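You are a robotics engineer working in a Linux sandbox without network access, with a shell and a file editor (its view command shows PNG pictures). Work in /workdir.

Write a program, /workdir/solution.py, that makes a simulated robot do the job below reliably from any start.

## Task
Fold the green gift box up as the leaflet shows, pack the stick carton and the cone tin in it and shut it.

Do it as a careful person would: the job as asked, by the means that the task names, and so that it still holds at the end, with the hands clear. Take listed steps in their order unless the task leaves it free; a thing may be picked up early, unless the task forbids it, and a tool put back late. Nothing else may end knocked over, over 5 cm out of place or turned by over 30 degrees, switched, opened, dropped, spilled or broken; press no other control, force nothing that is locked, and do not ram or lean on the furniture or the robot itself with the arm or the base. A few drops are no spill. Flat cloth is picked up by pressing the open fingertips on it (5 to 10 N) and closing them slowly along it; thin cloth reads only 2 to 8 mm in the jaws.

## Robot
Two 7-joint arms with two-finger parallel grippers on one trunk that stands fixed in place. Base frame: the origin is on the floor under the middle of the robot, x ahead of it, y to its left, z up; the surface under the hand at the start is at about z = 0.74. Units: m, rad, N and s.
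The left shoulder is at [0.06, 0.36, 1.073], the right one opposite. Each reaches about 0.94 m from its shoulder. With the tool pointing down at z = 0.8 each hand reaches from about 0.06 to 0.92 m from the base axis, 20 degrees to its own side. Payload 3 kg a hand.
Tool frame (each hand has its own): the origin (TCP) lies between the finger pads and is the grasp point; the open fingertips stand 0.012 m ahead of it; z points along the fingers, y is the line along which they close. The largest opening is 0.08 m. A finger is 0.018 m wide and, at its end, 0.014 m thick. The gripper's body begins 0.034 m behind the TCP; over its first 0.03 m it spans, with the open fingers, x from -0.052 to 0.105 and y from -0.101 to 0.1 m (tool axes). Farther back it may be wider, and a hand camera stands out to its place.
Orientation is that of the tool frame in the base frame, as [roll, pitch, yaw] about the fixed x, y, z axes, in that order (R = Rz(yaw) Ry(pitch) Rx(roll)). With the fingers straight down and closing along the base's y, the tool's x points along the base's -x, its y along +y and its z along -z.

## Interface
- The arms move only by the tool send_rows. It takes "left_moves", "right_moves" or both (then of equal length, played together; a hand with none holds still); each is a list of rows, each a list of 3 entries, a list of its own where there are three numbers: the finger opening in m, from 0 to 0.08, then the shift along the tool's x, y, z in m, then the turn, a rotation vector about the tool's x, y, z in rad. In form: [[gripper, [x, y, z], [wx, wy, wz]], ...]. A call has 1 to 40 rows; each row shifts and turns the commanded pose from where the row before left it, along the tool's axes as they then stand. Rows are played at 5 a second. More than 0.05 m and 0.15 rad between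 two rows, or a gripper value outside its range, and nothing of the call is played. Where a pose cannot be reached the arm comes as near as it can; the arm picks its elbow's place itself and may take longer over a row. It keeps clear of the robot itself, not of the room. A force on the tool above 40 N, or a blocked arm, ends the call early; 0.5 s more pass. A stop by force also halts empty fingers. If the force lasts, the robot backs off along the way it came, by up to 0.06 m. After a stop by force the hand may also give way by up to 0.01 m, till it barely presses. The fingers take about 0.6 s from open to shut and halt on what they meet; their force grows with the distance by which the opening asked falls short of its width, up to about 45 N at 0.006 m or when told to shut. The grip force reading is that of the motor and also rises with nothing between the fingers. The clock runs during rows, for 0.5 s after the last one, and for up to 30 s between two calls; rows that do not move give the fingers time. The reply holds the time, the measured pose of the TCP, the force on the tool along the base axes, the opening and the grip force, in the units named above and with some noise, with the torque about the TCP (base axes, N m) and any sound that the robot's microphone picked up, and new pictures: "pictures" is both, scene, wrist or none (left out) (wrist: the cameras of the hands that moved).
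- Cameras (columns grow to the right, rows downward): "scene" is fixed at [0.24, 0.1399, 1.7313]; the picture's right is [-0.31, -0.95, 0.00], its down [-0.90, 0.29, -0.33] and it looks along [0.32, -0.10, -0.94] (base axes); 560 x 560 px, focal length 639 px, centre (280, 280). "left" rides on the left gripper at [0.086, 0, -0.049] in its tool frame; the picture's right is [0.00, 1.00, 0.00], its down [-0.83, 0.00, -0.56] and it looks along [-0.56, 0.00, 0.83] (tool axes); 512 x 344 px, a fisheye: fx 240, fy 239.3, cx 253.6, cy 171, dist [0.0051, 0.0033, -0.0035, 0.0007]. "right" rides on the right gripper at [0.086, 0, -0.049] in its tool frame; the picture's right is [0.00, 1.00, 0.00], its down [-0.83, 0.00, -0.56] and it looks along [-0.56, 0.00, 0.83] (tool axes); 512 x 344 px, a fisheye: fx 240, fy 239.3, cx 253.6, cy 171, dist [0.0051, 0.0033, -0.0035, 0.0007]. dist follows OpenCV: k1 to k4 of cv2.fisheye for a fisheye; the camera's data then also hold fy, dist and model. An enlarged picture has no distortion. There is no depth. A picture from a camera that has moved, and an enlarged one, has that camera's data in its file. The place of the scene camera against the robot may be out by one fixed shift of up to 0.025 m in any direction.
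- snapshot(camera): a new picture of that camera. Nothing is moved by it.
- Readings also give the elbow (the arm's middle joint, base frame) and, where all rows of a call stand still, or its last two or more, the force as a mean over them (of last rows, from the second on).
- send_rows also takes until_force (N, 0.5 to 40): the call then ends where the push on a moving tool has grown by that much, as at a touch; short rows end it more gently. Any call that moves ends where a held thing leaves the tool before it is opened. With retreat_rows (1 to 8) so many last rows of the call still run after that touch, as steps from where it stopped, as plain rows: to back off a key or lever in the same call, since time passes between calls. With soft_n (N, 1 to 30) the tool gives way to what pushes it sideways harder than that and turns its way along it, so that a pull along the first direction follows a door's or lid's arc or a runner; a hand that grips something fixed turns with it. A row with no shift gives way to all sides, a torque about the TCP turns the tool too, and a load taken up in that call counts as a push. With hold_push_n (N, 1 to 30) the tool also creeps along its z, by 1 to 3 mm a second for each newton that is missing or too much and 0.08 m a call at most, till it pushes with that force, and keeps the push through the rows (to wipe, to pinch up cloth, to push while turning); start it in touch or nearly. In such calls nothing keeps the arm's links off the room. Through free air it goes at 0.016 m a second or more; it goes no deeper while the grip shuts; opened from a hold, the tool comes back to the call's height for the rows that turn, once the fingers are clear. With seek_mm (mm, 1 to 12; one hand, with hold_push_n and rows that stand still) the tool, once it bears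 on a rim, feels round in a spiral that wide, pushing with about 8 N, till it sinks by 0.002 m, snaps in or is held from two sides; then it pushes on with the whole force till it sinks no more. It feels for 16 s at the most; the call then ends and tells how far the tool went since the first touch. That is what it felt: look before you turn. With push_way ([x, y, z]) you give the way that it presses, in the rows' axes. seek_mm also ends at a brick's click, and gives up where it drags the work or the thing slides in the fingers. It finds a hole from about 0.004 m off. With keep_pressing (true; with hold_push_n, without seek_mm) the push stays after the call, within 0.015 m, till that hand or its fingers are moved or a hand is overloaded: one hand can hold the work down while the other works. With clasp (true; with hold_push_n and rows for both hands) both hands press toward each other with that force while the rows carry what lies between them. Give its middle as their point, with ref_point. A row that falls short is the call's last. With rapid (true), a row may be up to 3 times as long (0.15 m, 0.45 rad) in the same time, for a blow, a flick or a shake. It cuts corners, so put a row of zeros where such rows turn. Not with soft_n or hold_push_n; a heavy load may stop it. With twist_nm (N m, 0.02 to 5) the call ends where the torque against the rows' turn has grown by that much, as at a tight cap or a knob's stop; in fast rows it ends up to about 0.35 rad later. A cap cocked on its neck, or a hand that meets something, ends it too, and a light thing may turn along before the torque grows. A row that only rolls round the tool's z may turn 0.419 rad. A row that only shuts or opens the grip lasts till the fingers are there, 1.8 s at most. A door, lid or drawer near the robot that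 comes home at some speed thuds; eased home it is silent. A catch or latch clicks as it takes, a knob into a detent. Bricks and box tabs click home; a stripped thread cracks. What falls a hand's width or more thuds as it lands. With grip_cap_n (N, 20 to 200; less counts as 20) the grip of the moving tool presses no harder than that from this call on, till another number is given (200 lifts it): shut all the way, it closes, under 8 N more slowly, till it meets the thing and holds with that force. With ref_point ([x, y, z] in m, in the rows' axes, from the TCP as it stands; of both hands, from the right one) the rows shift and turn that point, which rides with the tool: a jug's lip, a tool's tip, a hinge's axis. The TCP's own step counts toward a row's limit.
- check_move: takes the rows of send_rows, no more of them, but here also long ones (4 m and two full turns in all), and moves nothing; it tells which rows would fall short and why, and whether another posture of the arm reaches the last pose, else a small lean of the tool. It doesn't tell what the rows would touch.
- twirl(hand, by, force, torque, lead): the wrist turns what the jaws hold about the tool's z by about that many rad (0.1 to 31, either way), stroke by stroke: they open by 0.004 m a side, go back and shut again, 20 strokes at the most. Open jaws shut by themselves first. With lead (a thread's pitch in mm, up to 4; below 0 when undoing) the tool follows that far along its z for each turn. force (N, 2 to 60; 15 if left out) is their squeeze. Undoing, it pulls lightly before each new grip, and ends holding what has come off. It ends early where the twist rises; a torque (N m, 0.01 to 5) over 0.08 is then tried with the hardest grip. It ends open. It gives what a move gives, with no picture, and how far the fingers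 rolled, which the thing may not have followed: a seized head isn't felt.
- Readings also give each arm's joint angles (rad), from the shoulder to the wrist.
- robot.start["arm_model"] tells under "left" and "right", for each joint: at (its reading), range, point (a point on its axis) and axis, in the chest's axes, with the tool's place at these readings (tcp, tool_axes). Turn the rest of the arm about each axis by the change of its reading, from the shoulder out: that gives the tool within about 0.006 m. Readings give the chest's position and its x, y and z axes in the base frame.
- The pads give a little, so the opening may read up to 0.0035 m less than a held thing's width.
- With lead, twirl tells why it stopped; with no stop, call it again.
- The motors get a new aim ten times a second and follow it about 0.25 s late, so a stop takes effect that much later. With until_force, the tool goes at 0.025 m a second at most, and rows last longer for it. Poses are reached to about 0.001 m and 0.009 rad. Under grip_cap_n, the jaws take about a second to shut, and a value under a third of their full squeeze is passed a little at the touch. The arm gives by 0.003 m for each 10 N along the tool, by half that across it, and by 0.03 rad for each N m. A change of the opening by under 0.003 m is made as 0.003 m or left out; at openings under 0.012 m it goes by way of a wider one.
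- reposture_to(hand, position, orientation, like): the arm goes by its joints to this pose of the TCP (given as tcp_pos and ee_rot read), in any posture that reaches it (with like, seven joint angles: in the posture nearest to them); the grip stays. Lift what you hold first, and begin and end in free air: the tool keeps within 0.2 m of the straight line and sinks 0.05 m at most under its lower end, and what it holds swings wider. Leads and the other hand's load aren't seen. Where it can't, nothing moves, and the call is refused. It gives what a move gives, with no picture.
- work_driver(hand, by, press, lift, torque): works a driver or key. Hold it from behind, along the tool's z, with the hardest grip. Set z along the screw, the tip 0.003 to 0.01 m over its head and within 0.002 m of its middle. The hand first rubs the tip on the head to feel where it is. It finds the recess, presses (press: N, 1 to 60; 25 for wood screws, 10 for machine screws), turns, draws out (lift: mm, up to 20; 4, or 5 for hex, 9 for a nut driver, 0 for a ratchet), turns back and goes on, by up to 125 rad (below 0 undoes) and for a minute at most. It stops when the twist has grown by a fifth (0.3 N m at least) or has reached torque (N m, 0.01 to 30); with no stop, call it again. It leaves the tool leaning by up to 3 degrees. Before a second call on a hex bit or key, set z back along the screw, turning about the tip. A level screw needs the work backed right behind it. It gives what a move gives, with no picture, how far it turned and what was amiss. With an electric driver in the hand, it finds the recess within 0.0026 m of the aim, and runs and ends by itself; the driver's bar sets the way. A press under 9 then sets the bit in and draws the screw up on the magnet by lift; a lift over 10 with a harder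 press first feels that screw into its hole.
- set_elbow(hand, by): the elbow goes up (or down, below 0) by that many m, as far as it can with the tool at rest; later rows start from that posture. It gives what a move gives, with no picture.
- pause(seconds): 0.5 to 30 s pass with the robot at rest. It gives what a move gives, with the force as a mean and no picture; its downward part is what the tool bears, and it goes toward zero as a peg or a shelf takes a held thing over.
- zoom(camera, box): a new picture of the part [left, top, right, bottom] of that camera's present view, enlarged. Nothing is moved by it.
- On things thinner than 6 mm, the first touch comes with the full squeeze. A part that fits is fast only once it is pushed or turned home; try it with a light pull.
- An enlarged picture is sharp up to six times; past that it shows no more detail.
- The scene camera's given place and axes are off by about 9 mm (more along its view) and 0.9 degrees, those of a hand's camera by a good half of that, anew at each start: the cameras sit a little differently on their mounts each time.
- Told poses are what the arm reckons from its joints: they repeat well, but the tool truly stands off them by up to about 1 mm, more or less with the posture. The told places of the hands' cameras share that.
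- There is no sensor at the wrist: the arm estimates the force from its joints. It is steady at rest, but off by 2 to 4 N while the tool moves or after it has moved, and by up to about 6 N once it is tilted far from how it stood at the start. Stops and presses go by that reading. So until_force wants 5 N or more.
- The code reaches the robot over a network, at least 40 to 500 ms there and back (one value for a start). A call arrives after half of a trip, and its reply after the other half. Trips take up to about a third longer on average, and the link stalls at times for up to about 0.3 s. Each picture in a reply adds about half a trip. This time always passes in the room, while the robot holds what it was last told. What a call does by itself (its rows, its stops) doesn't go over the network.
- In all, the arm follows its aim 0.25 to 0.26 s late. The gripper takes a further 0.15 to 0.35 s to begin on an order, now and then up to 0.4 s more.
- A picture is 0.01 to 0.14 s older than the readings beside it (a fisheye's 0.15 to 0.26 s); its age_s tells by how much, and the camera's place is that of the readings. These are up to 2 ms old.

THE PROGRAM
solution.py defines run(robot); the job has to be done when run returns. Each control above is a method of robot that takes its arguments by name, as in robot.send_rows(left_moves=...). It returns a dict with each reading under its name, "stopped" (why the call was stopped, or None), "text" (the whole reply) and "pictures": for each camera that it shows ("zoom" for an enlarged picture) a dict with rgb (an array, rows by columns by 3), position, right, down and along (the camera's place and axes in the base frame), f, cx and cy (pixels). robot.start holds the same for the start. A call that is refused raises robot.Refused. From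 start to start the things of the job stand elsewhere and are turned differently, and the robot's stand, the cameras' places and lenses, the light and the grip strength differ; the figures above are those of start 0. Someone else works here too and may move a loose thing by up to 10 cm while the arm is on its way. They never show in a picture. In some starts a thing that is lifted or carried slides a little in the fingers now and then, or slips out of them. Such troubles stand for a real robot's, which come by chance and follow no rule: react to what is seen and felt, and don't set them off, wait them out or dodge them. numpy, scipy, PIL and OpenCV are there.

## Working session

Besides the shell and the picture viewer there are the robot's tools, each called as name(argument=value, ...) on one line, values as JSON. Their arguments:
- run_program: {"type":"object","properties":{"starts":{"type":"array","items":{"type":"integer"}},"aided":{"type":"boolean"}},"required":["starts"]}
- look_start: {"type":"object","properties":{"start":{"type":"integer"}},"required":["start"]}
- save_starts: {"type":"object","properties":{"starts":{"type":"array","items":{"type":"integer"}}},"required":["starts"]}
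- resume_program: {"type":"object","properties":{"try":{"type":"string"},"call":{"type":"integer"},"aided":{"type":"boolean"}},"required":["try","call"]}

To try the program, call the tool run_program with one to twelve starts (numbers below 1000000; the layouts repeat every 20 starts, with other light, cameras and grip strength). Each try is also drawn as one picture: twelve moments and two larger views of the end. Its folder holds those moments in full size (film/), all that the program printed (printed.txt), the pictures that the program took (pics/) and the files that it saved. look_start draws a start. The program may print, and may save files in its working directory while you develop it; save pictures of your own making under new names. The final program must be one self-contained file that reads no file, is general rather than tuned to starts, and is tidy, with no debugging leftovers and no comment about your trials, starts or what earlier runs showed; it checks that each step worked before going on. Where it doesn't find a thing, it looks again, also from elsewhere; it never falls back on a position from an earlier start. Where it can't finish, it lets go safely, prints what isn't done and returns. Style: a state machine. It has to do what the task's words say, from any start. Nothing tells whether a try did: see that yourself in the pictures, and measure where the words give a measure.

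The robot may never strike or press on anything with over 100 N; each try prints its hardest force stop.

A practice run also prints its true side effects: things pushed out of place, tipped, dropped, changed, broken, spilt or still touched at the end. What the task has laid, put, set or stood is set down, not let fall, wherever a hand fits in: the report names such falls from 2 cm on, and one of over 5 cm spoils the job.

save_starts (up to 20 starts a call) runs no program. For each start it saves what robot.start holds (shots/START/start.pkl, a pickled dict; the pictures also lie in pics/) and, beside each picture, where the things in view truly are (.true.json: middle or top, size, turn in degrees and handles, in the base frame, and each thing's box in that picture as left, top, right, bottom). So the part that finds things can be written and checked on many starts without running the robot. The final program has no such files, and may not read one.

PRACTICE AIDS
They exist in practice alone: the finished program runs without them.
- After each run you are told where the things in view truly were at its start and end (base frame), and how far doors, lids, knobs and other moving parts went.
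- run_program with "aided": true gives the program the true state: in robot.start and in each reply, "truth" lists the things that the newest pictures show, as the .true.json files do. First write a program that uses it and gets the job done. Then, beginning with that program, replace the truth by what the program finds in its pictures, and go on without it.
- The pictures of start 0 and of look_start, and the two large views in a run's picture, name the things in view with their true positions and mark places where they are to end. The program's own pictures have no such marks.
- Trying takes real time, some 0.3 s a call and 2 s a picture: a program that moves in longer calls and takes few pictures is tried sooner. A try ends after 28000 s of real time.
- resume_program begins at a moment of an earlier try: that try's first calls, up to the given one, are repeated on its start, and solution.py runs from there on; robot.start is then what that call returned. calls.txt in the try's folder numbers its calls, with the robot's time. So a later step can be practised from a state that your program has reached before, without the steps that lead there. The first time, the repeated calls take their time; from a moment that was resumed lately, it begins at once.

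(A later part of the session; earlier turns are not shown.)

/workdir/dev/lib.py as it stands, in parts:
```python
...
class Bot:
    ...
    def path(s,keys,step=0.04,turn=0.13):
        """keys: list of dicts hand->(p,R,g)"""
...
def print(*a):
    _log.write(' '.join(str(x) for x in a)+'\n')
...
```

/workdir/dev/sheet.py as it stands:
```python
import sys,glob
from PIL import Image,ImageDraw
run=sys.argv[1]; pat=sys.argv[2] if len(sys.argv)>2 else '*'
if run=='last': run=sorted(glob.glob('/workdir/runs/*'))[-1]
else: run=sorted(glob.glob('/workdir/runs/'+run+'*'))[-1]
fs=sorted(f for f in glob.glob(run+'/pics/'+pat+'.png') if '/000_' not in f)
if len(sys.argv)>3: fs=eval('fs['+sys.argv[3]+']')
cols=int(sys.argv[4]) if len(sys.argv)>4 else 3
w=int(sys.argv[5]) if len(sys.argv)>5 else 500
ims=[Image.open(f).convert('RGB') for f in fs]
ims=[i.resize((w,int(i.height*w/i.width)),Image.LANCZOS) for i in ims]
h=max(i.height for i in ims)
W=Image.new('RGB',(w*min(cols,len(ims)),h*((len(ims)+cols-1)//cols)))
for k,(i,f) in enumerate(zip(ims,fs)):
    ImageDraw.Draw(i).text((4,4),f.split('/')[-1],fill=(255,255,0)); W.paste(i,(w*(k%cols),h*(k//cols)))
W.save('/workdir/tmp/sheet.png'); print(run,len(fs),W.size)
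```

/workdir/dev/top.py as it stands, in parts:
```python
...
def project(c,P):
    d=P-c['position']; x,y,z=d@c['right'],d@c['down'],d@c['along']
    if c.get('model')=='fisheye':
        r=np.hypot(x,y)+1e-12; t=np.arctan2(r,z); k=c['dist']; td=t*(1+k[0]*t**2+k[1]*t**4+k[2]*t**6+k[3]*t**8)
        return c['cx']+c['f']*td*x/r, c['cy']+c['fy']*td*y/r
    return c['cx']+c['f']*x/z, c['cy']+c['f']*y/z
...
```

View /workdir/tmp/sheet.png

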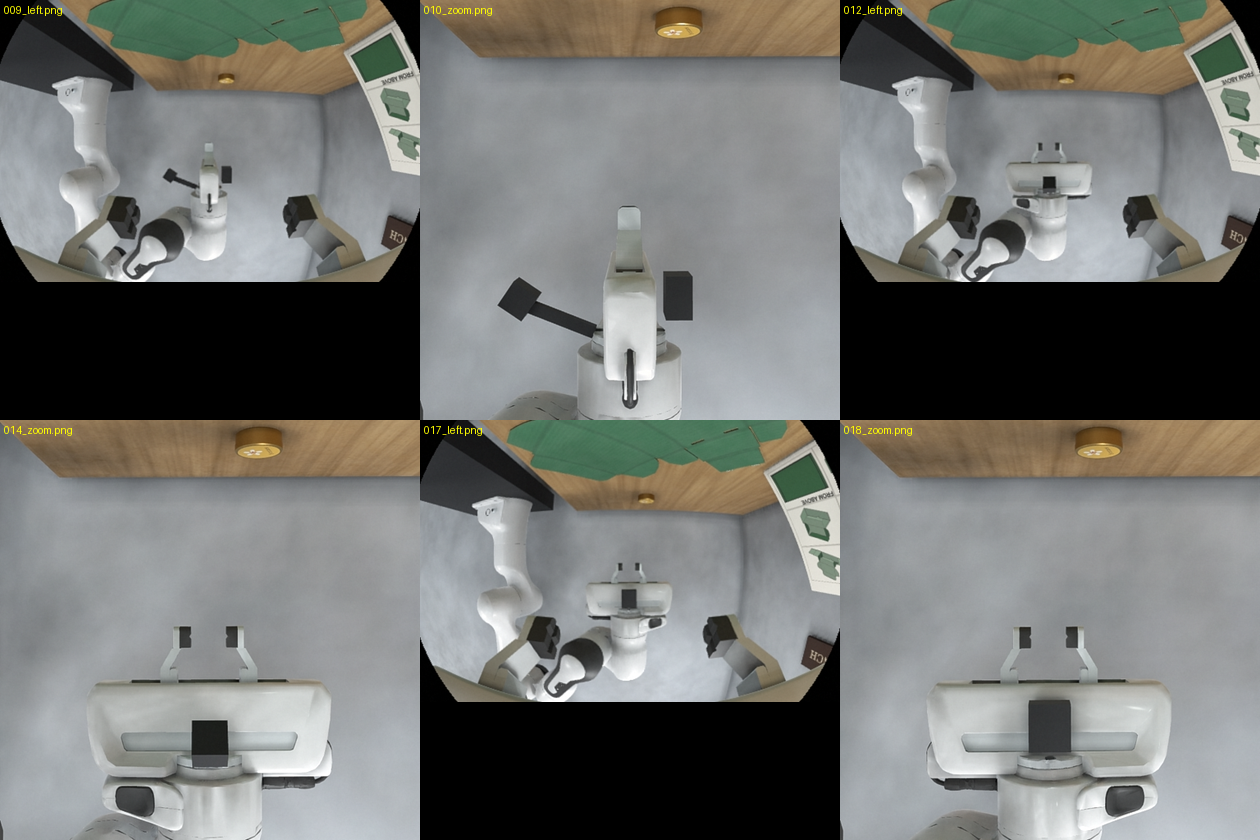

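```bash
cd /workdir; ls; ls dev runs; cat dev/lib.py; cat dev/mk.sh dev/res.sh dev/top.py
```

```text
__pycache__
dev
pics
runs
shots
solution.py
start0
tmp
dev:
e1.py
e2.py
e3.py
e4.py
e5.py
e6.py
lib.py
mk.sh
res.sh
sheet.py
top.py

runs:
002_start2
003_start4
004_start4
005_start4
006_start4
007_start4
008_start4
009_start4
010_start4
011_start4
012_start4
013_start2
import numpy as np, cv2
from scipy.spatial.transform import Rotation as Rot
from PIL import Image
np.set_printoptions(precision=4, suppress=True, linewidth=160)
TZ=0.74
def Rx(d): return Rot.from_euler('x',d,degrees=True).as_matrix()
def Ry(d): return Rot.from_euler('y',d,degrees=True).as_matrix()
def Rz(d): return Rot.from_euler('z',d,degrees=True).as_matrix()
DOWN=np.diag([-1.,1.,-1.])
def V(*a): return np.array(a,float)
class Bot:
    def __init__(s,robot):
        s.r=robot; s.last=robot.start; s.cmd={}; s.g={}; s.T={}; s.n=0
        for h in ('left','right'):
            s.sync(h); s.g[h]=min(0.08,max(0,robot.start[h+'_width']))
        s.take(robot.start)
    def take(s,r):
        for t in r.get('truth',[]) or []:
            s.T[t['name'].replace('green gift box ','')]=t
    def pose(s,h):
        return np.array(s.last[h+'_tcp_pos']), Rot.from_euler('xyz',s.last[h+'_ee_rot']).as_matrix()
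    def sync(s,h): s.cmd[h]=s.pose(h)
    def F(s,h): return np.array(s.last[h+'_force'])
    def rows(s,h,poses):
        p,R=s.cmd[h]; out=[]
        for q,Q,g in poses:
            out.append([float(g),(R.T@(q-p)).tolist(),Rot.from_matrix(R.T@Q).as_rotvec().tolist()]); p,R=q,Q
        return out
    def path(s,keys,step=0.04,turn=0.13):
        """keys: list of dicts hand->(p,R,g)"""
        cur={h:(*s.cmd[h],s.g[h]) for h in s.cmd}
        hs=[h for h in ('left','right') if any(h in k for k in keys)]
        out={h:[] for h in hs}
        for k in keys:
            n=k.get('n',1); tg={}
            for h in hs:
                t=k.get(h,cur[h]); t=tuple(t[i] if i<len(t) and t[i] is not None else cur[h][i] for i in range(3)); tg[h]=t
                n=max(n,int(np.ceil(np.linalg.norm(t[0]-cur[h][0])/k.get('step',step)-1e-6)),int(np.ceil(Rot.from_matrix(cur[h][1].T@t[1]).magnitude()/turn-1e-6)))
            for h in hs:
                a,b=cur[h],tg[h]; w=Rot.from_matrix(a[1].T@b[1]).as_rotvec()
                for i in range(1,n+1):
                    out[h].append((a[0]+(b[0]-a[0])*i/n,a[1]@Rot.from_rotvec(w*i/n).as_matrix(),b[2]))
                cur[h]=b
        return out
    def go(s,keys,step=0.04,turn=0.13,**kw):
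        if isinstance(keys,dict): keys=[keys]
        P=s.path(keys,step,turn); n=len(next(iter(P.values())))
        for i in range(0,n,40):
            a={h+'_moves':s.rows(h,P[h][i:i+40]) for h in P}
            r=s.r.send_rows(**a,**kw); s.last=r; s.take(r); s.n+=1
            for h in P:
                q=P[h][i:i+40][-1]; s.cmd[h]=q[:2]; s.g[h]=q[2]
            ex=s.notes(r)
            if ex: print('NOTE',ex[:400])
            if r['stopped'] or 'short' in ex or 'ended' in ex:
                for h in P: s.sync(h)
                break
        return r
    def notes(s,r):
        return ' | '.join(l for l in r['text'].split('\n') if l and not l.startswith(('time:','left_','right_','chest','left joints allow','right joints allow','stops so far')) and 'picture' not in l[:12])
    def check(s,keys):
        if isinstance(keys,dict): keys=[keys]
        P=s.path(keys,9,9)
        return s.r.check_move(**{h+'_moves':s.rows(h,P[h]) for h in P})
    def show(s,tag=''):
        o=f"[{tag}] t={s.last['time']:.1f}"
        for h in ('left','right'):
            p,R=s.pose(h); e=(p-s.cmd[h][0])*1000
            o+=f" {h[0]}: e={np.round(e,1)} a={np.degrees(Rot.from_matrix(R.T@s.cmd[h][1]).magnitude()):.1f} F={np.round(s.F(h),1)} w={s.last[h+'_width']*1000:.1f}"
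        print(o)
    def zoom(s,p,half,cam='scene'):
        c=s.r.start['pictures']['scene'] if 'scene' in (s.r.start.get('pictures') or {}) else s.scene()
        d=p-c['position']; z=d@c['along']; u=c['cx']+c['f']*(d@c['right'])/z; v=c['cy']+c['f']*(d@c['down'])/z; w=c['f']*half/z
        r=s.r.zoom(camera='scene',box=[int(max(0,u-w)),int(max(0,v-w)),int(min(560,u+w)),int(min(560,v+w))]); s.take(r); return r
    def scene(s):
        if not hasattr(s,'_sc'): s._sc=s.r.snapshot(camera='scene')['pictures']['scene']
        return s._sc
    def snap(s,cam='scene'):
        r=s.r.snapshot(camera=cam); s.take(r); return r
    def angles(s,r):
        print('   ang:',{t['name'].replace('green gift box ',''):t['now'] for t in r.get('truth',[]) if 'now' in t and abs(t['now'])>0.5}, [(t['centre'],t['yaw'],t.get('tilt')) for t in r.get('truth',[]) if t['name']=='green gift box'])
class Frame:
    def __init__(s,c,yaw): s.o=V(c[0],c[1],TZ); s.R=Rz(yaw); s.yaw=yaw
    def p(s,x,y,z): return s.o+s.R@V(x,y,z)/1000
    def inv(s,p): return s.R.T@(p-s.o)*1000
    def tool(s,cam_az,lean_az=0,lean=0):
        """fingers down, camera towards azimuth cam_az (box frame), then body leaning towards lean_az"""
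        R=Rz(cam_az)@np.diag([1.,-1.,-1.])
        ax=V(-np.sin(np.radians(lean_az)),np.cos(np.radians(lean_az)),0)
        return s.R@Rot.from_rotvec(ax*np.radians(lean)).as_matrix()@R
def boxframe(b):
    t=b.T['green gift box']; return Frame(t['centre'],t['yaw'])
def tip(p,R,off=(0,0,12)):
    return p-R@np.array(off)/1000
_log=open('log.txt','w',buffering=1)
def print(*a):
    _log.write(' '.join(str(x) for x in a)+'\n')
def cs(d): return np.cos(np.radians(d)),np.sin(np.radians(d))
#!/bin/bash
cd /workdir/dev; cat lib.py "$@" > ../solution.py; python3 -m py_compile ../solution.py
#!/bin/bash
cd /workdir; d=$(ls -d runs/* | sort | tail -1); cat $d/log.txt; python3 dev/sheet.py last "${1:-*zoom*}" "${2:-:}" ${3:-3} ${4:-420}
import pickle,numpy as np,cv2
from PIL import Image,ImageDraw
def project(c,P):
    d=P-c['position']; x,y,z=d@c['right'],d@c['down'],d@c['along']
    if c.get('model')=='fisheye':
        r=np.hypot(x,y)+1e-12; t=np.arctan2(r,z); k=c['dist']; td=t*(1+k[0]*t**2+k[1]*t**4+k[2]*t**6+k[3]*t**8)
        return c['cx']+c['f']*td*x/r, c['cy']+c['fy']*td*y/r
    return c['cx']+c['f']*x/z, c['cy']+c['f']*y/z
def top(c,x0=0.2,x1=1.0,y0=-0.7,y1=0.7,s=0.004,z=0.74):
    X,Y=np.meshgrid(np.arange(x1,x0,-s),np.arange(y1,y0,-s),indexing='ij')
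    u,v=project(c,np.stack([X,Y,X*0+z],-1))
    return cv2.remap(c['rgb'],u.astype('f4'),v.astype('f4'),cv2.INTER_LINEAR)
if __name__=='__main__':
    W=Image.new('RGB',(350*4,200*5))
    for i in range(20):
        d=pickle.load(open(f'shots/{i}/start.pkl','rb'))
        im=Image.fromarray(top(d['pictures']['scene'])); D=ImageDraw.Draw(im)
        for x in (0.3,0.4,0.7): D.line([(0,(1-x)/0.004),(350,(1-x)/0.004)],fill=(255,255,0) if x!=0.4 else (0,255,255))
        D.line([(175,0),(175,200)],fill=(255,255,0)); D.text((3,3),str(i),fill=(255,0,0))
        W.paste(im,(350*(i%4),200*(i//4)))
    W.save('tmp/tops.png')
```

```bash
cd /workdir; cat dev/e6.py; cat dev/e5.py; cat shots/4/pics/*scene*.true.json | head -80
```

```text
import pickle
def run(robot):
    b=Bot(robot); B=boxframe(b)
    out=[]
    for x,y in [(-150,-40),(150,-40),(-90,190),(90,190),(0,-40)]:
        r=b.zoom(B.p(x,y,3),0.135); out.append(r['pictures']['zoom'])
    # left camera looks horizontally at the right hand
    c=V(0.45,-0.25,0.95)
    RL=Rz(90)@Ry(0)@np.diag([1.,-1.,-1.])   # camera on +y side
    RL=Rx(-56)@RL
    b.go({'left':(V(0.45,0.12,0.97),RL,0.08),'right':(c,DOWN,0.03)}); b.show('a')
    pics=[]
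    for yaw in (0,-90,90):
        r=b.go({'right':(c,Rz(yaw)@DOWN,0.03)}); b.show('b')
        p=b.snap('left')['pictures']['left']
        z=robot.zoom(camera='left',box=[170,90,340,260])['pictures']['zoom']
        pics.append((p,z,b.pose('right'),b.last['right_joint angles']))
    pickle.dump((out,pics,b.T,robot.start['arm_model']),open('d.pkl','wb'))
def run(robot):
    b=Bot(robot); B=Frame([0.4503,-0.047],-95)
    b.g['left']=0.0
    b.go({'left':(b.cmd['left'][0]+V(0,0,0.06),),'right':(b.cmd['right'][0]+V(0,0,0.06),)})
    RL=B.tool(180,180,20)
    pl=lambda z: tip(B.p(-135,0,z),RL,(9,0,12))
    b.go([{'left':(pl(60),RL,0.08)},{'left':(pl(6),)}]); b.show('above')
    r=b.go({'left':(None,),'n':10},hold_push_n=20,keep_pressing=True); b.show('pin')
    RR=B.tool(-20,-20,0); RR=B.tool(-45)
    # pad corner of the outer finger
    X1=20
    RR=B.tool(0,-90,3)
    pr=lambda y,z,R=RR: tip(B.p(X1,y,z),R,(0,40,12))
    b.go([{'right':(pr(-125,60),RR,0.08)},{'right':(pr(-122,6),)}]); b.show('low')
    b.go({'right':(pr(-114,6),),'n':6}); b.show('touch')
    r0=58.5
    r=b.go([{'right':(pr(-56.5-r0*cs(a)[0],1.5-8+r0*cs(a)[1]),)} for a in np.linspace(12,50,12)]+[{'right':(None,),'n':2}],pictures='wrist'); b.show(f'arc'); b.angles(r)
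    r0=50
    def Q(a): return pr(-56.5-r0*cs(a)[0]-1.5*cs(a)[1]-(8 if a<60 else 0),1.5-1.5*cs(a)[0]+r0*cs(a)[1]-(8 if a<60 else 0))
    for A in (60,90,110,130,150):
        r=b.go([{'right':(Q(a),)} for a in np.linspace(max(A-30,50),A,8)]+[{'right':(None,),'n':3}],pictures='wrist'); b.show(f'arc{A}')
        b.angles(r)
        a=max(A-70,25)
        r=b.go([{'right':(Q(a),)} for a in np.linspace(A,a,6)]+[{'right':(None,),'n':3}],pictures='wrist'); b.show(f'back')
        b.angles(r)
    robot.pause(seconds=20)
    b.angles(b.snap('right'))
{"time_s": 0.0, "things": [{"name": "green gift box", "centre": [0.448, -0.044, 0.741], "size": [0.216, 0.113, 0.003], "yaw": -95.0, "tilt": 0, "foot_top_z": [0.74, 0.743], "box": [270, 314, 428, 427]}, {"name": "stick carton", "centre": [0.468, 0.299, 0.749], "size": [0.15, 0.036, 0.018], "yaw": -74.0, "tilt": 0, "foot_top_z": [0.74, 0.758], "box": [118, 458, 213, 560]}, {"name": "green gift box inside", "top": [0.452, -0.044, 0.743], "size": [0.172, 0.086], "yaw": -95.0}, {"name": "cone tin", "centre": [0.533, -0.411, 0.749], "size": [0.05, 0.05, 0.018], "yaw": -62.0, "tilt": 0, "foot_top_z": [0.74, 0.758], "box": [407, 228, 436, 249]}, {"name": "green gift box left back ear", "centre": [0.545, 0.078, 0.741], "handles": [[0.542, 0.098, 0.742]], "moves": "turns", "axis": [1.0, -0.08, 0.0], "pivot": [0.545, 0.053, 0.741], "now": 0.0, "shut_open": [90.0, 0.0], "box": [223, 364, 270, 402]}, {"name": "green gift box left lid wing", "centre": [0.631, 0.061, 0.741], "handles": [[0.644, 0.081, 0.741]], "moves": "turns", "axis": [1.0, -0.08, 0.0], "pivot": [0.627, 0.039, 0.741], "now": 0.0, "shut_open": [90.0, 0.0], "box": [178, 330, 243, 366]}, {"name": "green gift box left wall top", "centre": [0.463, 0.128, 0.741], "moves": "turns", "axis":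 [1.0, -0.08, 0.0], "pivot": [0.462, 0.125, 0.741], "now": 0.0, "shut_open": [90.0, 0.0], "box": [237, 409, 303, 456]}, {"name": "green gift box left inner wall", "centre": [0.465, 0.161, 0.741], "handles": [[0.467, 0.184, 0.741]], "moves": "turns", "axis": [1.0, -0.08, 0.0], "pivot": [0.463, 0.131, 0.741], "now": 0.0, "shut_open": [90.0, 0.0], "box": [205, 412, 299, 484]}, {"name": "green gift box left outer wall", "centre": [0.46, 0.094, 0.741], "moves": "turns", "axis": [1.0, -0.08, 0.0], "pivot": [0.457, 0.064, 0.741], "now": 0.0, "shut_open": [90.0, 0.0], "box": [238, 385, 336, 455]}, {"name": "green gift box right back ear", "centre": [0.523, -0.181, 0.742], "handles": [[0.518, -0.2, 0.742]], "moves": "turns", "axis": [-1.0, 0.08, 0.0], "pivot": [0.527, -0.156, 0.741], "now": -0.0, "shut_open": [90.0, 0.0], "box": [335, 290, 380, 315]}, {"name": "green gift box back wall", "centre": [0.535, -0.051, 0.741], "moves": "turns", "axis": [-0.08, -1.0, 0.0], "pivot": [0.505, -0.049, 0.741], "now": 0.0, "shut_open": [90.0, 0.0], "box": [240, 300, 364, 384]}, {"name": "green gift box lid", "centre": [0.62, -0.058, 0.742], "moves": "turns", "axis": [-0.08, -1.0, 0.0], "pivot": [0.566, -0.054, 0.741], "now": -0.0, "shut_open": [90.0, 0.0], "box": [193, 276, 330, 361]}, {"name": "green gift box right inner wall", "centre": [0.431, -0.249, 0.741], "handles": [[0.43, -0.272, 0.741]], "moves": "turns", "axis": [-1.0, 0.08, 0.0], "pivot": [0.434, -0.22, 0.741], "now": 0.0, "shut_open": [90.0, 0.0], "box": [392, 282, 467, 325]}, {"name": "green gift box right wall top", "centre": [0.434, -0.216, 0.741], "moves": "turns", "axis": [-1.0, 0.08, 0.0], "pivot": [0.434, -0.213, 0.741], "now": 0.0, "shut_open": [90.0, 0.0], "box": [390, 297, 450, 326]}, {"name": "green gift box right outer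 wall", "centre": [0.437, -0.183, 0.741], "moves": "turns", "axis": [-1.0, 0.08, 0.0], "pivot": [0.44, -0.152, 0.742], "now": -0.0, "shut_open": [90.0, 0.0], "box": [366, 297, 450, 347]}, {"name": "green gift box right lid wing", "centre": [0.611, -0.177, 0.742], "handles": [[0.621, -0.2, 0.742]], "moves": "turns", "axis": [-1.0, 0.08, 0.0], "pivot": [0.611, -0.155, 0.742], "now": 0.0, "shut_open": [90.0, 0.0], "box": [283, 269, 333, 301]}]}
```

```bash
cd /workdir; cat > tmp/outl.py <<'E'
import pickle,numpy as np,cv2,sys
sys.path.insert(0,'dev')
from top import project
from PIL import Image,ImageDraw
out,pics,T,am=pickle.load(open('runs/013_start2/d.pkl','rb'))
for k,v in T.items(): print(k,{a:b for a,b in v.items() if a in('centre','pivot','yaw','handles')})
t=T['green gift box']; c=np.array(t['centre']); a=np.radians(t['yaw'])
R=np.array([[np.cos(a),-np.sin(a),0],[np.sin(a),np.cos(a),0],[0,0,1]])
s=0.4
X,Y=np.meshgrid(np.arange(-260,260,s),np.arange(300,-140,-s))
P=np.stack([X,Y,X*0+3],-1)/1000@R.T+[c[0],c[1],0.74]
acc=np.zeros(X.shape+(3,));w=np.zeros(X.shape)
for z in out:
    u,v=project(z,P); h,wd=z['rgb'].shape[:2]
    m=(u>1)&(v>1)&(u<wd-2)&(v<h-2)
    im=cv2.remap(z['rgb'],(u-0.5).astype('f4'),(v-0.5).astype('f4'),cv2.INTER_LINEAR)
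    acc+=im*m[...,None]; w+=m
im=(acc/np.maximum(w,1)[...,None]).astype('u1')
Image.fromarray(im).save('tmp/blank.png')
print(am)
E
python3 tmp/outl.py
```

```text
green gift box {'centre': [0.5, 0.033, 0.741], 'yaw': 140.0}
stick carton {'centre': [0.448, 0.418, 0.749], 'yaw': -41.0}
inside {'yaw': 140.0}
cone tin {'centre': [0.503, -0.359, 0.749], 'yaw': 111.0}
left lid wing {'centre': [0.48, -0.176, 0.741], 'handles': [[0.489, -0.199, 0.741]], 'pivot': [0.465, -0.16, 0.741]}
left back ear {'centre': [0.544, -0.116, 0.741], 'handles': [[0.562, -0.125, 0.741]], 'pivot': [0.524, -0.101, 0.741]}
left inner wall {'centre': [0.658, -0.099, 0.741], 'handles': [[0.675, -0.113, 0.741]], 'pivot': [0.635, -0.08, 0.741]}
left wall top {'centre': [0.632, -0.078, 0.741], 'pivot': [0.63, -0.075, 0.741]}
left outer wall {'centre': [0.606, -0.056, 0.741], 'pivot': [0.583, -0.036, 0.741]}
right front ear {'centre': [0.455, 0.183, 0.741], 'handles': [[0.438, 0.192, 0.741]], 'pivot': [0.476, 0.168, 0.741]}
front wall {'centre': [0.556, 0.1, 0.741], 'pivot': [0.536, 0.077, 0.741]}
leaflet {'centre': [0.832, 0.093, 0.873], 'yaw': -90.0}
lid {'centre': [0.389, -0.099, 0.741], 'pivot': [0.424, -0.057, 0.741]}
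back wall {'centre': [0.444, -0.033, 0.741], 'pivot': [0.464, -0.01, 0.741]}
tuck flap {'centre': [0.337, -0.161, 0.741], 'handles': [[0.324, -0.176, 0.741]], 'pivot': [0.354, -0.141, 0.741]}
left front ear {'centre': [0.655, 0.016, 0.741], 'handles': [[0.667, 0.0, 0.741]], 'pivot': [0.637, 0.033, 0.741]}
right outer wall {'centre': [0.393, 0.123, 0.741], 'pivot': [0.417, 0.103, 0.741]}
right wall top {'centre': [0.367, 0.145, 0.741], 'pivot': [0.37, 0.142, 0.741]}
right inner wall {'centre': [0.342, 0.166, 0.741], 'handles': [[0.325, 0.18, 0.741]], 'pivot': [0.365, 0.147, 0.741]}
right back ear {'centre': [0.345, 0.051, 0.741], 'handles': [[0.333, 0.067, 0.741]], 'pivot': [0.363, 0.034, 0.741]}
right lid wing {'centre': [0.297, -0.022, 0.741], 'handles': [[0.273, -0.017, 0.741]], 'pivot': [0.316, -0.035, 0.741]}
{'left': {'at': [0.09303, 0.10856, -0.02077, 2.08706, 0.00279, 0.94614, 0.07034], 'range': [[-2.86234, 2.86234], [-1.72788, 1.72788], [-2.86234, 2.86234], [0.10472, 3.03687], [-2.86234, 2.86234], [-0.57596, 3.12414], [-3.64774, 2.07694]], 'point': [[0.06, 0.36, 0.0], [0.06, 0.36, 0.0], [0.0941, 0.3568, 0.3141], [0.1759, 0.3509, 0.3052], [0.5347, 0.3253, 0.1475], [0.5347, 0.3253, 0.1475], [0.6225, 0.3191, 0.0405]], 'axis': [[0.0, 0.0, -1.0], [0.0929, 0.9957, 0.0], [-0.1078, 0.0101, -0.9941], [0.0722, 0.9974, 0.0023], [-0.8091, 0.0573, 0.5849], [0.0706, 0.9975, 0.0], [0.0, 0.0, 1.0]], 'slides': [False, False, False, False, False, False, False], 'tcp': [0.6224, 0.3191, -0.0595], 'tool_axes': [[-1.0, 0.0004, 0.0], [0.0004, 1.0, 0.0], [0.0, 0.0, -1.0]]}, 'right': {'at': [0.14102, -0.02286, 0.10245, 2.19213, 0.00262, 0.9725, 0.24225], 'range': [[-2.86234, 2.86234], [-1.72788, 1.72788], [-2.86234, 2.86234], [0.10472, 3.03687], [-2.86234, 2.86234], [-0.57596, 3.12414],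 [-3.64774, 2.07694]], 'point': [[0.06, -0.36, 0.0], [0.06, -0.36, 0.0], [0.0528, -0.361, 0.3159], [0.1329, -0.3411, 0.3178], [0.486, -0.2538, 0.1695], [0.486, -0.2538, 0.1695], [0.5714, -0.2327, 0.0625]], 'axis': [[0.0, 0.0, 1.0], [-0.1405, 0.9901, 0.0], [-0.0226, -0.0032, 0.9997], [-0.2411, 0.9705, -0.0023], [0.802, 0.1979, -0.5635], [-0.2396, 0.9709, -0.0002], [-0.0002, -0.0003, -1.0]], 'slides': [False, False, False, False, False, False, False], 'tcp': [0.5713, -0.2328, -0.0375], 'tool_axes': [[-1.0, 0.0002, 0.0002], [0.0002, 1.0, -0.0003], [-0.0002, -0.0003, -1.0]]}}
```

View /workdir/tmp/blank.png

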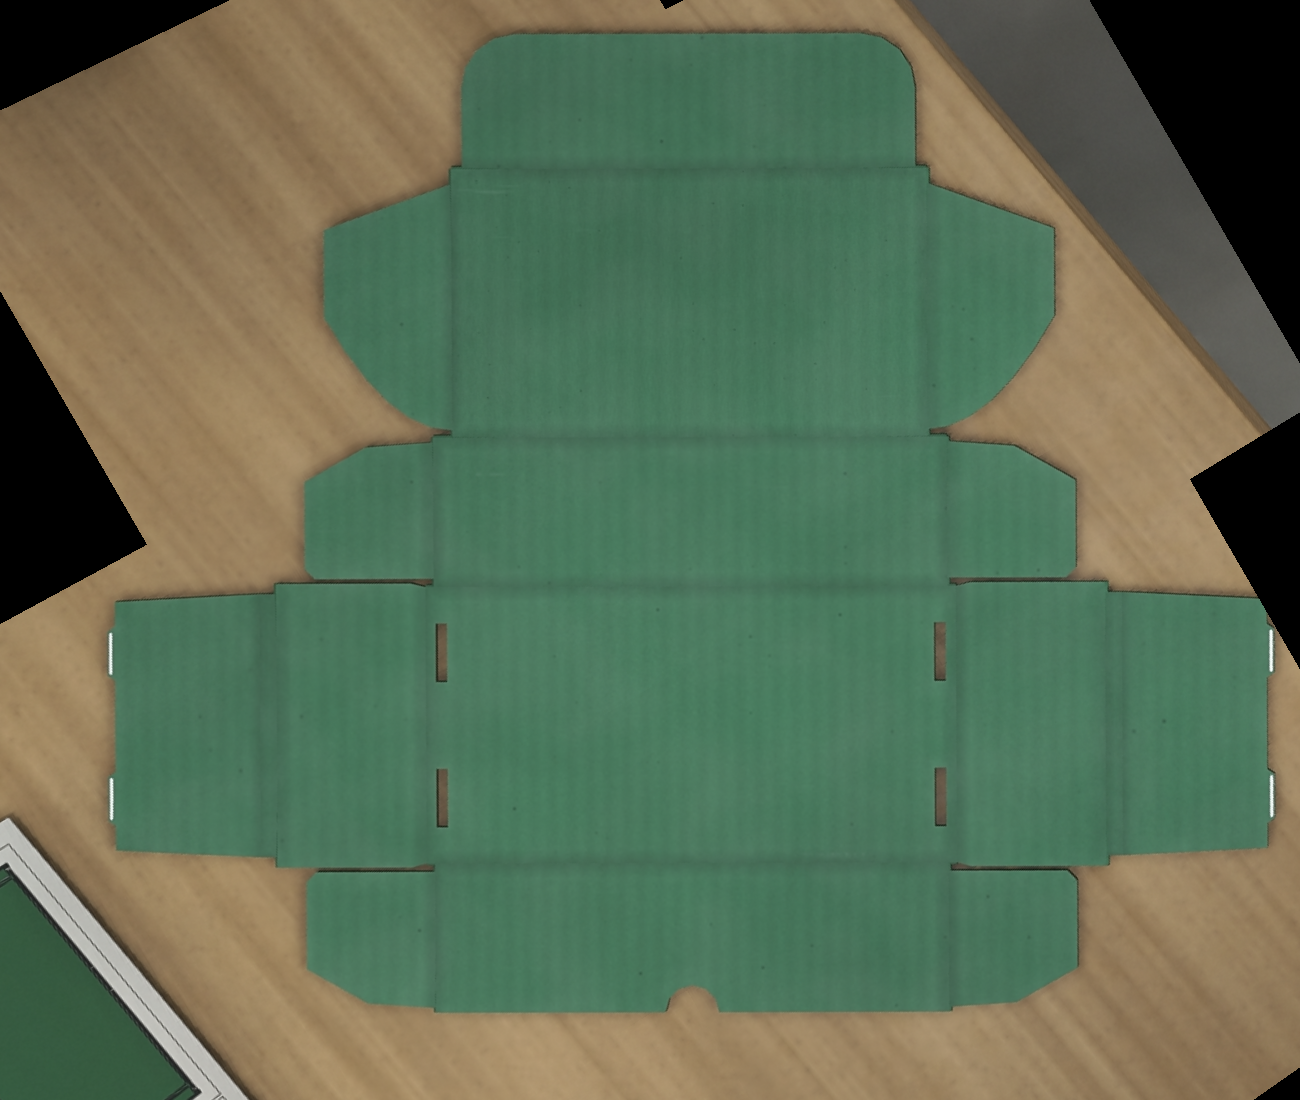

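```bash
cd /workdir; cat > tmp/hand.py <<'E'
import pickle,numpy as np,cv2,sys
sys.path.insert(0,'dev')
from top import project
from PIL import Image,ImageDraw
out,pics,T,am=pickle.load(open('runs/013_start2/d.pkl','rb'))
W=Image.new('RGB',(1500,560))
for i,(f,z,(p,R),q) in enumerate(pics):
    d=R.T@(z['position']-p); print(d)
    ax=0 if abs(d[1])>abs(d[0]) else 1
    s=0.5
    A,Z=np.meshgrid(np.arange(-125,125,s),np.arange(-250,30,s))
    P=np.zeros(A.shape+(3,)); P[...,ax]=A; P[...,2]=Z
    P=P/1000@R.T+p
    u,v=project(f,P); a=cv2.remap(f['rgb'],u.astype('f4'),v.astype('f4'),cv2.INTER_CUBIC)
    u,v=project(z,P); h,w=z['rgb'].shape[:2]; m=(u>1)&(v>1)&(u<w-2)&(v<h-2)
    b=cv2.remap(z['rgb'],u.astype('f4'),v.astype('f4'),cv2.INTER_CUBIC); a[m]=b[m]
    im=Image.fromarray(a); D=ImageDraw.Draw(im)
    for x in range(-120,121,20):
        D.line([((x+125)/s,0),((x+125)/s,560)],fill=(255,255,0) if x==0 else (255,0,0),width=1) if x%40==0 else None
        D.text(((x+125)/s,548),str(x),fill=(0,255,255))
    for zz in range(-240,21,20):
        D.line([(0,(zz+250)/s),(500,(zz+250)/s)],fill=(255,0,0)) if zz%40==0 else None
        D.text((0,(zz+250)/s),str(zz),fill=(0,255,255))
    W.paste(im,(500*i,0))
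W.save('tmp/hand.png')
E
python3 tmp/hand.py; python3 - <<'E'
import json,glob
for i in range(20):
    for f in glob.glob(f'/workdir/shots/{i}/pics/*.true.json'):
        T={t['name']:t for t in json.load(open(f))['things']}
        if 'green gift box' in T:
            print(i,[(k,T[k].get('size')) for k in ('green gift box','stick carton','cone tin') if k in T]); break
E
```

```text
[0.00112943 0.45798946 0.02298656]
[ 0.45788268 -0.00190487  0.0207717 ]
[-4.57353435e-01  2.07959516e-04  2.37156539e-02]
0 [('green gift box', [0.216, 0.113, 0.003]), ('stick carton', [0.15, 0.036, 0.018]), ('cone tin', [0.05, 0.05, 0.018])]
1 [('green gift box', [0.216, 0.113, 0.003]), ('stick carton', [0.15, 0.036, 0.018]), ('cone tin', [0.05, 0.05, 0.018])]
2 [('green gift box', [0.216, 0.113, 0.003]), ('stick carton', [0.15, 0.036, 0.018]), ('cone tin', [0.05, 0.05, 0.018])]
3 [('green gift box', [0.216, 0.113, 0.003]), ('stick carton', [0.15, 0.036, 0.018]), ('cone tin', [0.05, 0.05, 0.018])]
4 [('green gift box', [0.216, 0.113, 0.003]), ('stick carton', [0.15, 0.036, 0.018]), ('cone tin', [0.05, 0.05, 0.018])]
5 [('green gift box', [0.216, 0.113, 0.003]), ('stick carton', [0.15, 0.036, 0.018]), ('cone tin', [0.05, 0.05, 0.018])]
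6 [('green gift box', [0.216, 0.113, 0.003]), ('stick carton', [0.15, 0.036, 0.018]), ('cone tin', [0.05, 0.05, 0.018])]
7 [('green gift box', [0.216, 0.113, 0.003]), ('stick carton', [0.15, 0.036, 0.018]), ('cone tin', [0.05, 0.05, 0.018])]
8 [('green gift box', [0.216, 0.113, 0.003]), ('stick carton', [0.15, 0.036, 0.018]), ('cone tin', [0.05, 0.05, 0.018])]
9 [('green gift box', [0.216, 0.113, 0.003]), ('stick carton', [0.15, 0.036, 0.018]), ('cone tin', [0.05, 0.05, 0.018])]
10 [('green gift box', [0.216, 0.113, 0.003]), ('stick carton', [0.15, 0.036, 0.018]), ('cone tin', [0.05, 0.05, 0.018])]
11 [('green gift box', [0.216, 0.113, 0.003]), ('stick carton', [0.15, 0.036, 0.018]), ('cone tin', [0.05, 0.05, 0.018])]
12 [('green gift box', [0.216, 0.113, 0.003]), ('stick carton', [0.15, 0.036, 0.018]), ('cone tin', [0.05, 0.05, 0.018])]
13 [('green gift box', [0.216, 0.113, 0.003]), ('stick carton', [0.15, 0.036, 0.018]), ('cone tin', [0.05, 0.05, 0.018])]
14 [('green gift box', [0.216, 0.113, 0.003]), ('stick carton', [0.15, 0.036, 0.018]), ('cone tin', [0.05, 0.05, 0.018])]
15 [('green gift box', [0.216, 0.113, 0.003]), ('stick carton', [0.15, 0.036, 0.018]), ('cone tin', [0.05, 0.05, 0.018])]
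16 [('green gift box', [0.216, 0.113, 0.003]), ('stick carton', [0.15, 0.036, 0.018]), ('cone tin', [0.05, 0.05, 0.018])]
17 [('green gift box', [0.216, 0.113, 0.003]), ('stick carton', [0.15, 0.036, 0.018]), ('cone tin', [0.05, 0.05, 0.018])]
18 [('green gift box', [0.216, 0.113, 0.003]), ('stick carton', [0.15, 0.036, 0.018]), ('cone tin', [0.05, 0.05, 0.018])]
19 [('green gift box', [0.216, 0.113, 0.003]), ('stick carton', [0.15, 0.036, 0.018]), ('cone tin', [0.05, 0.05, 0.018])]
```

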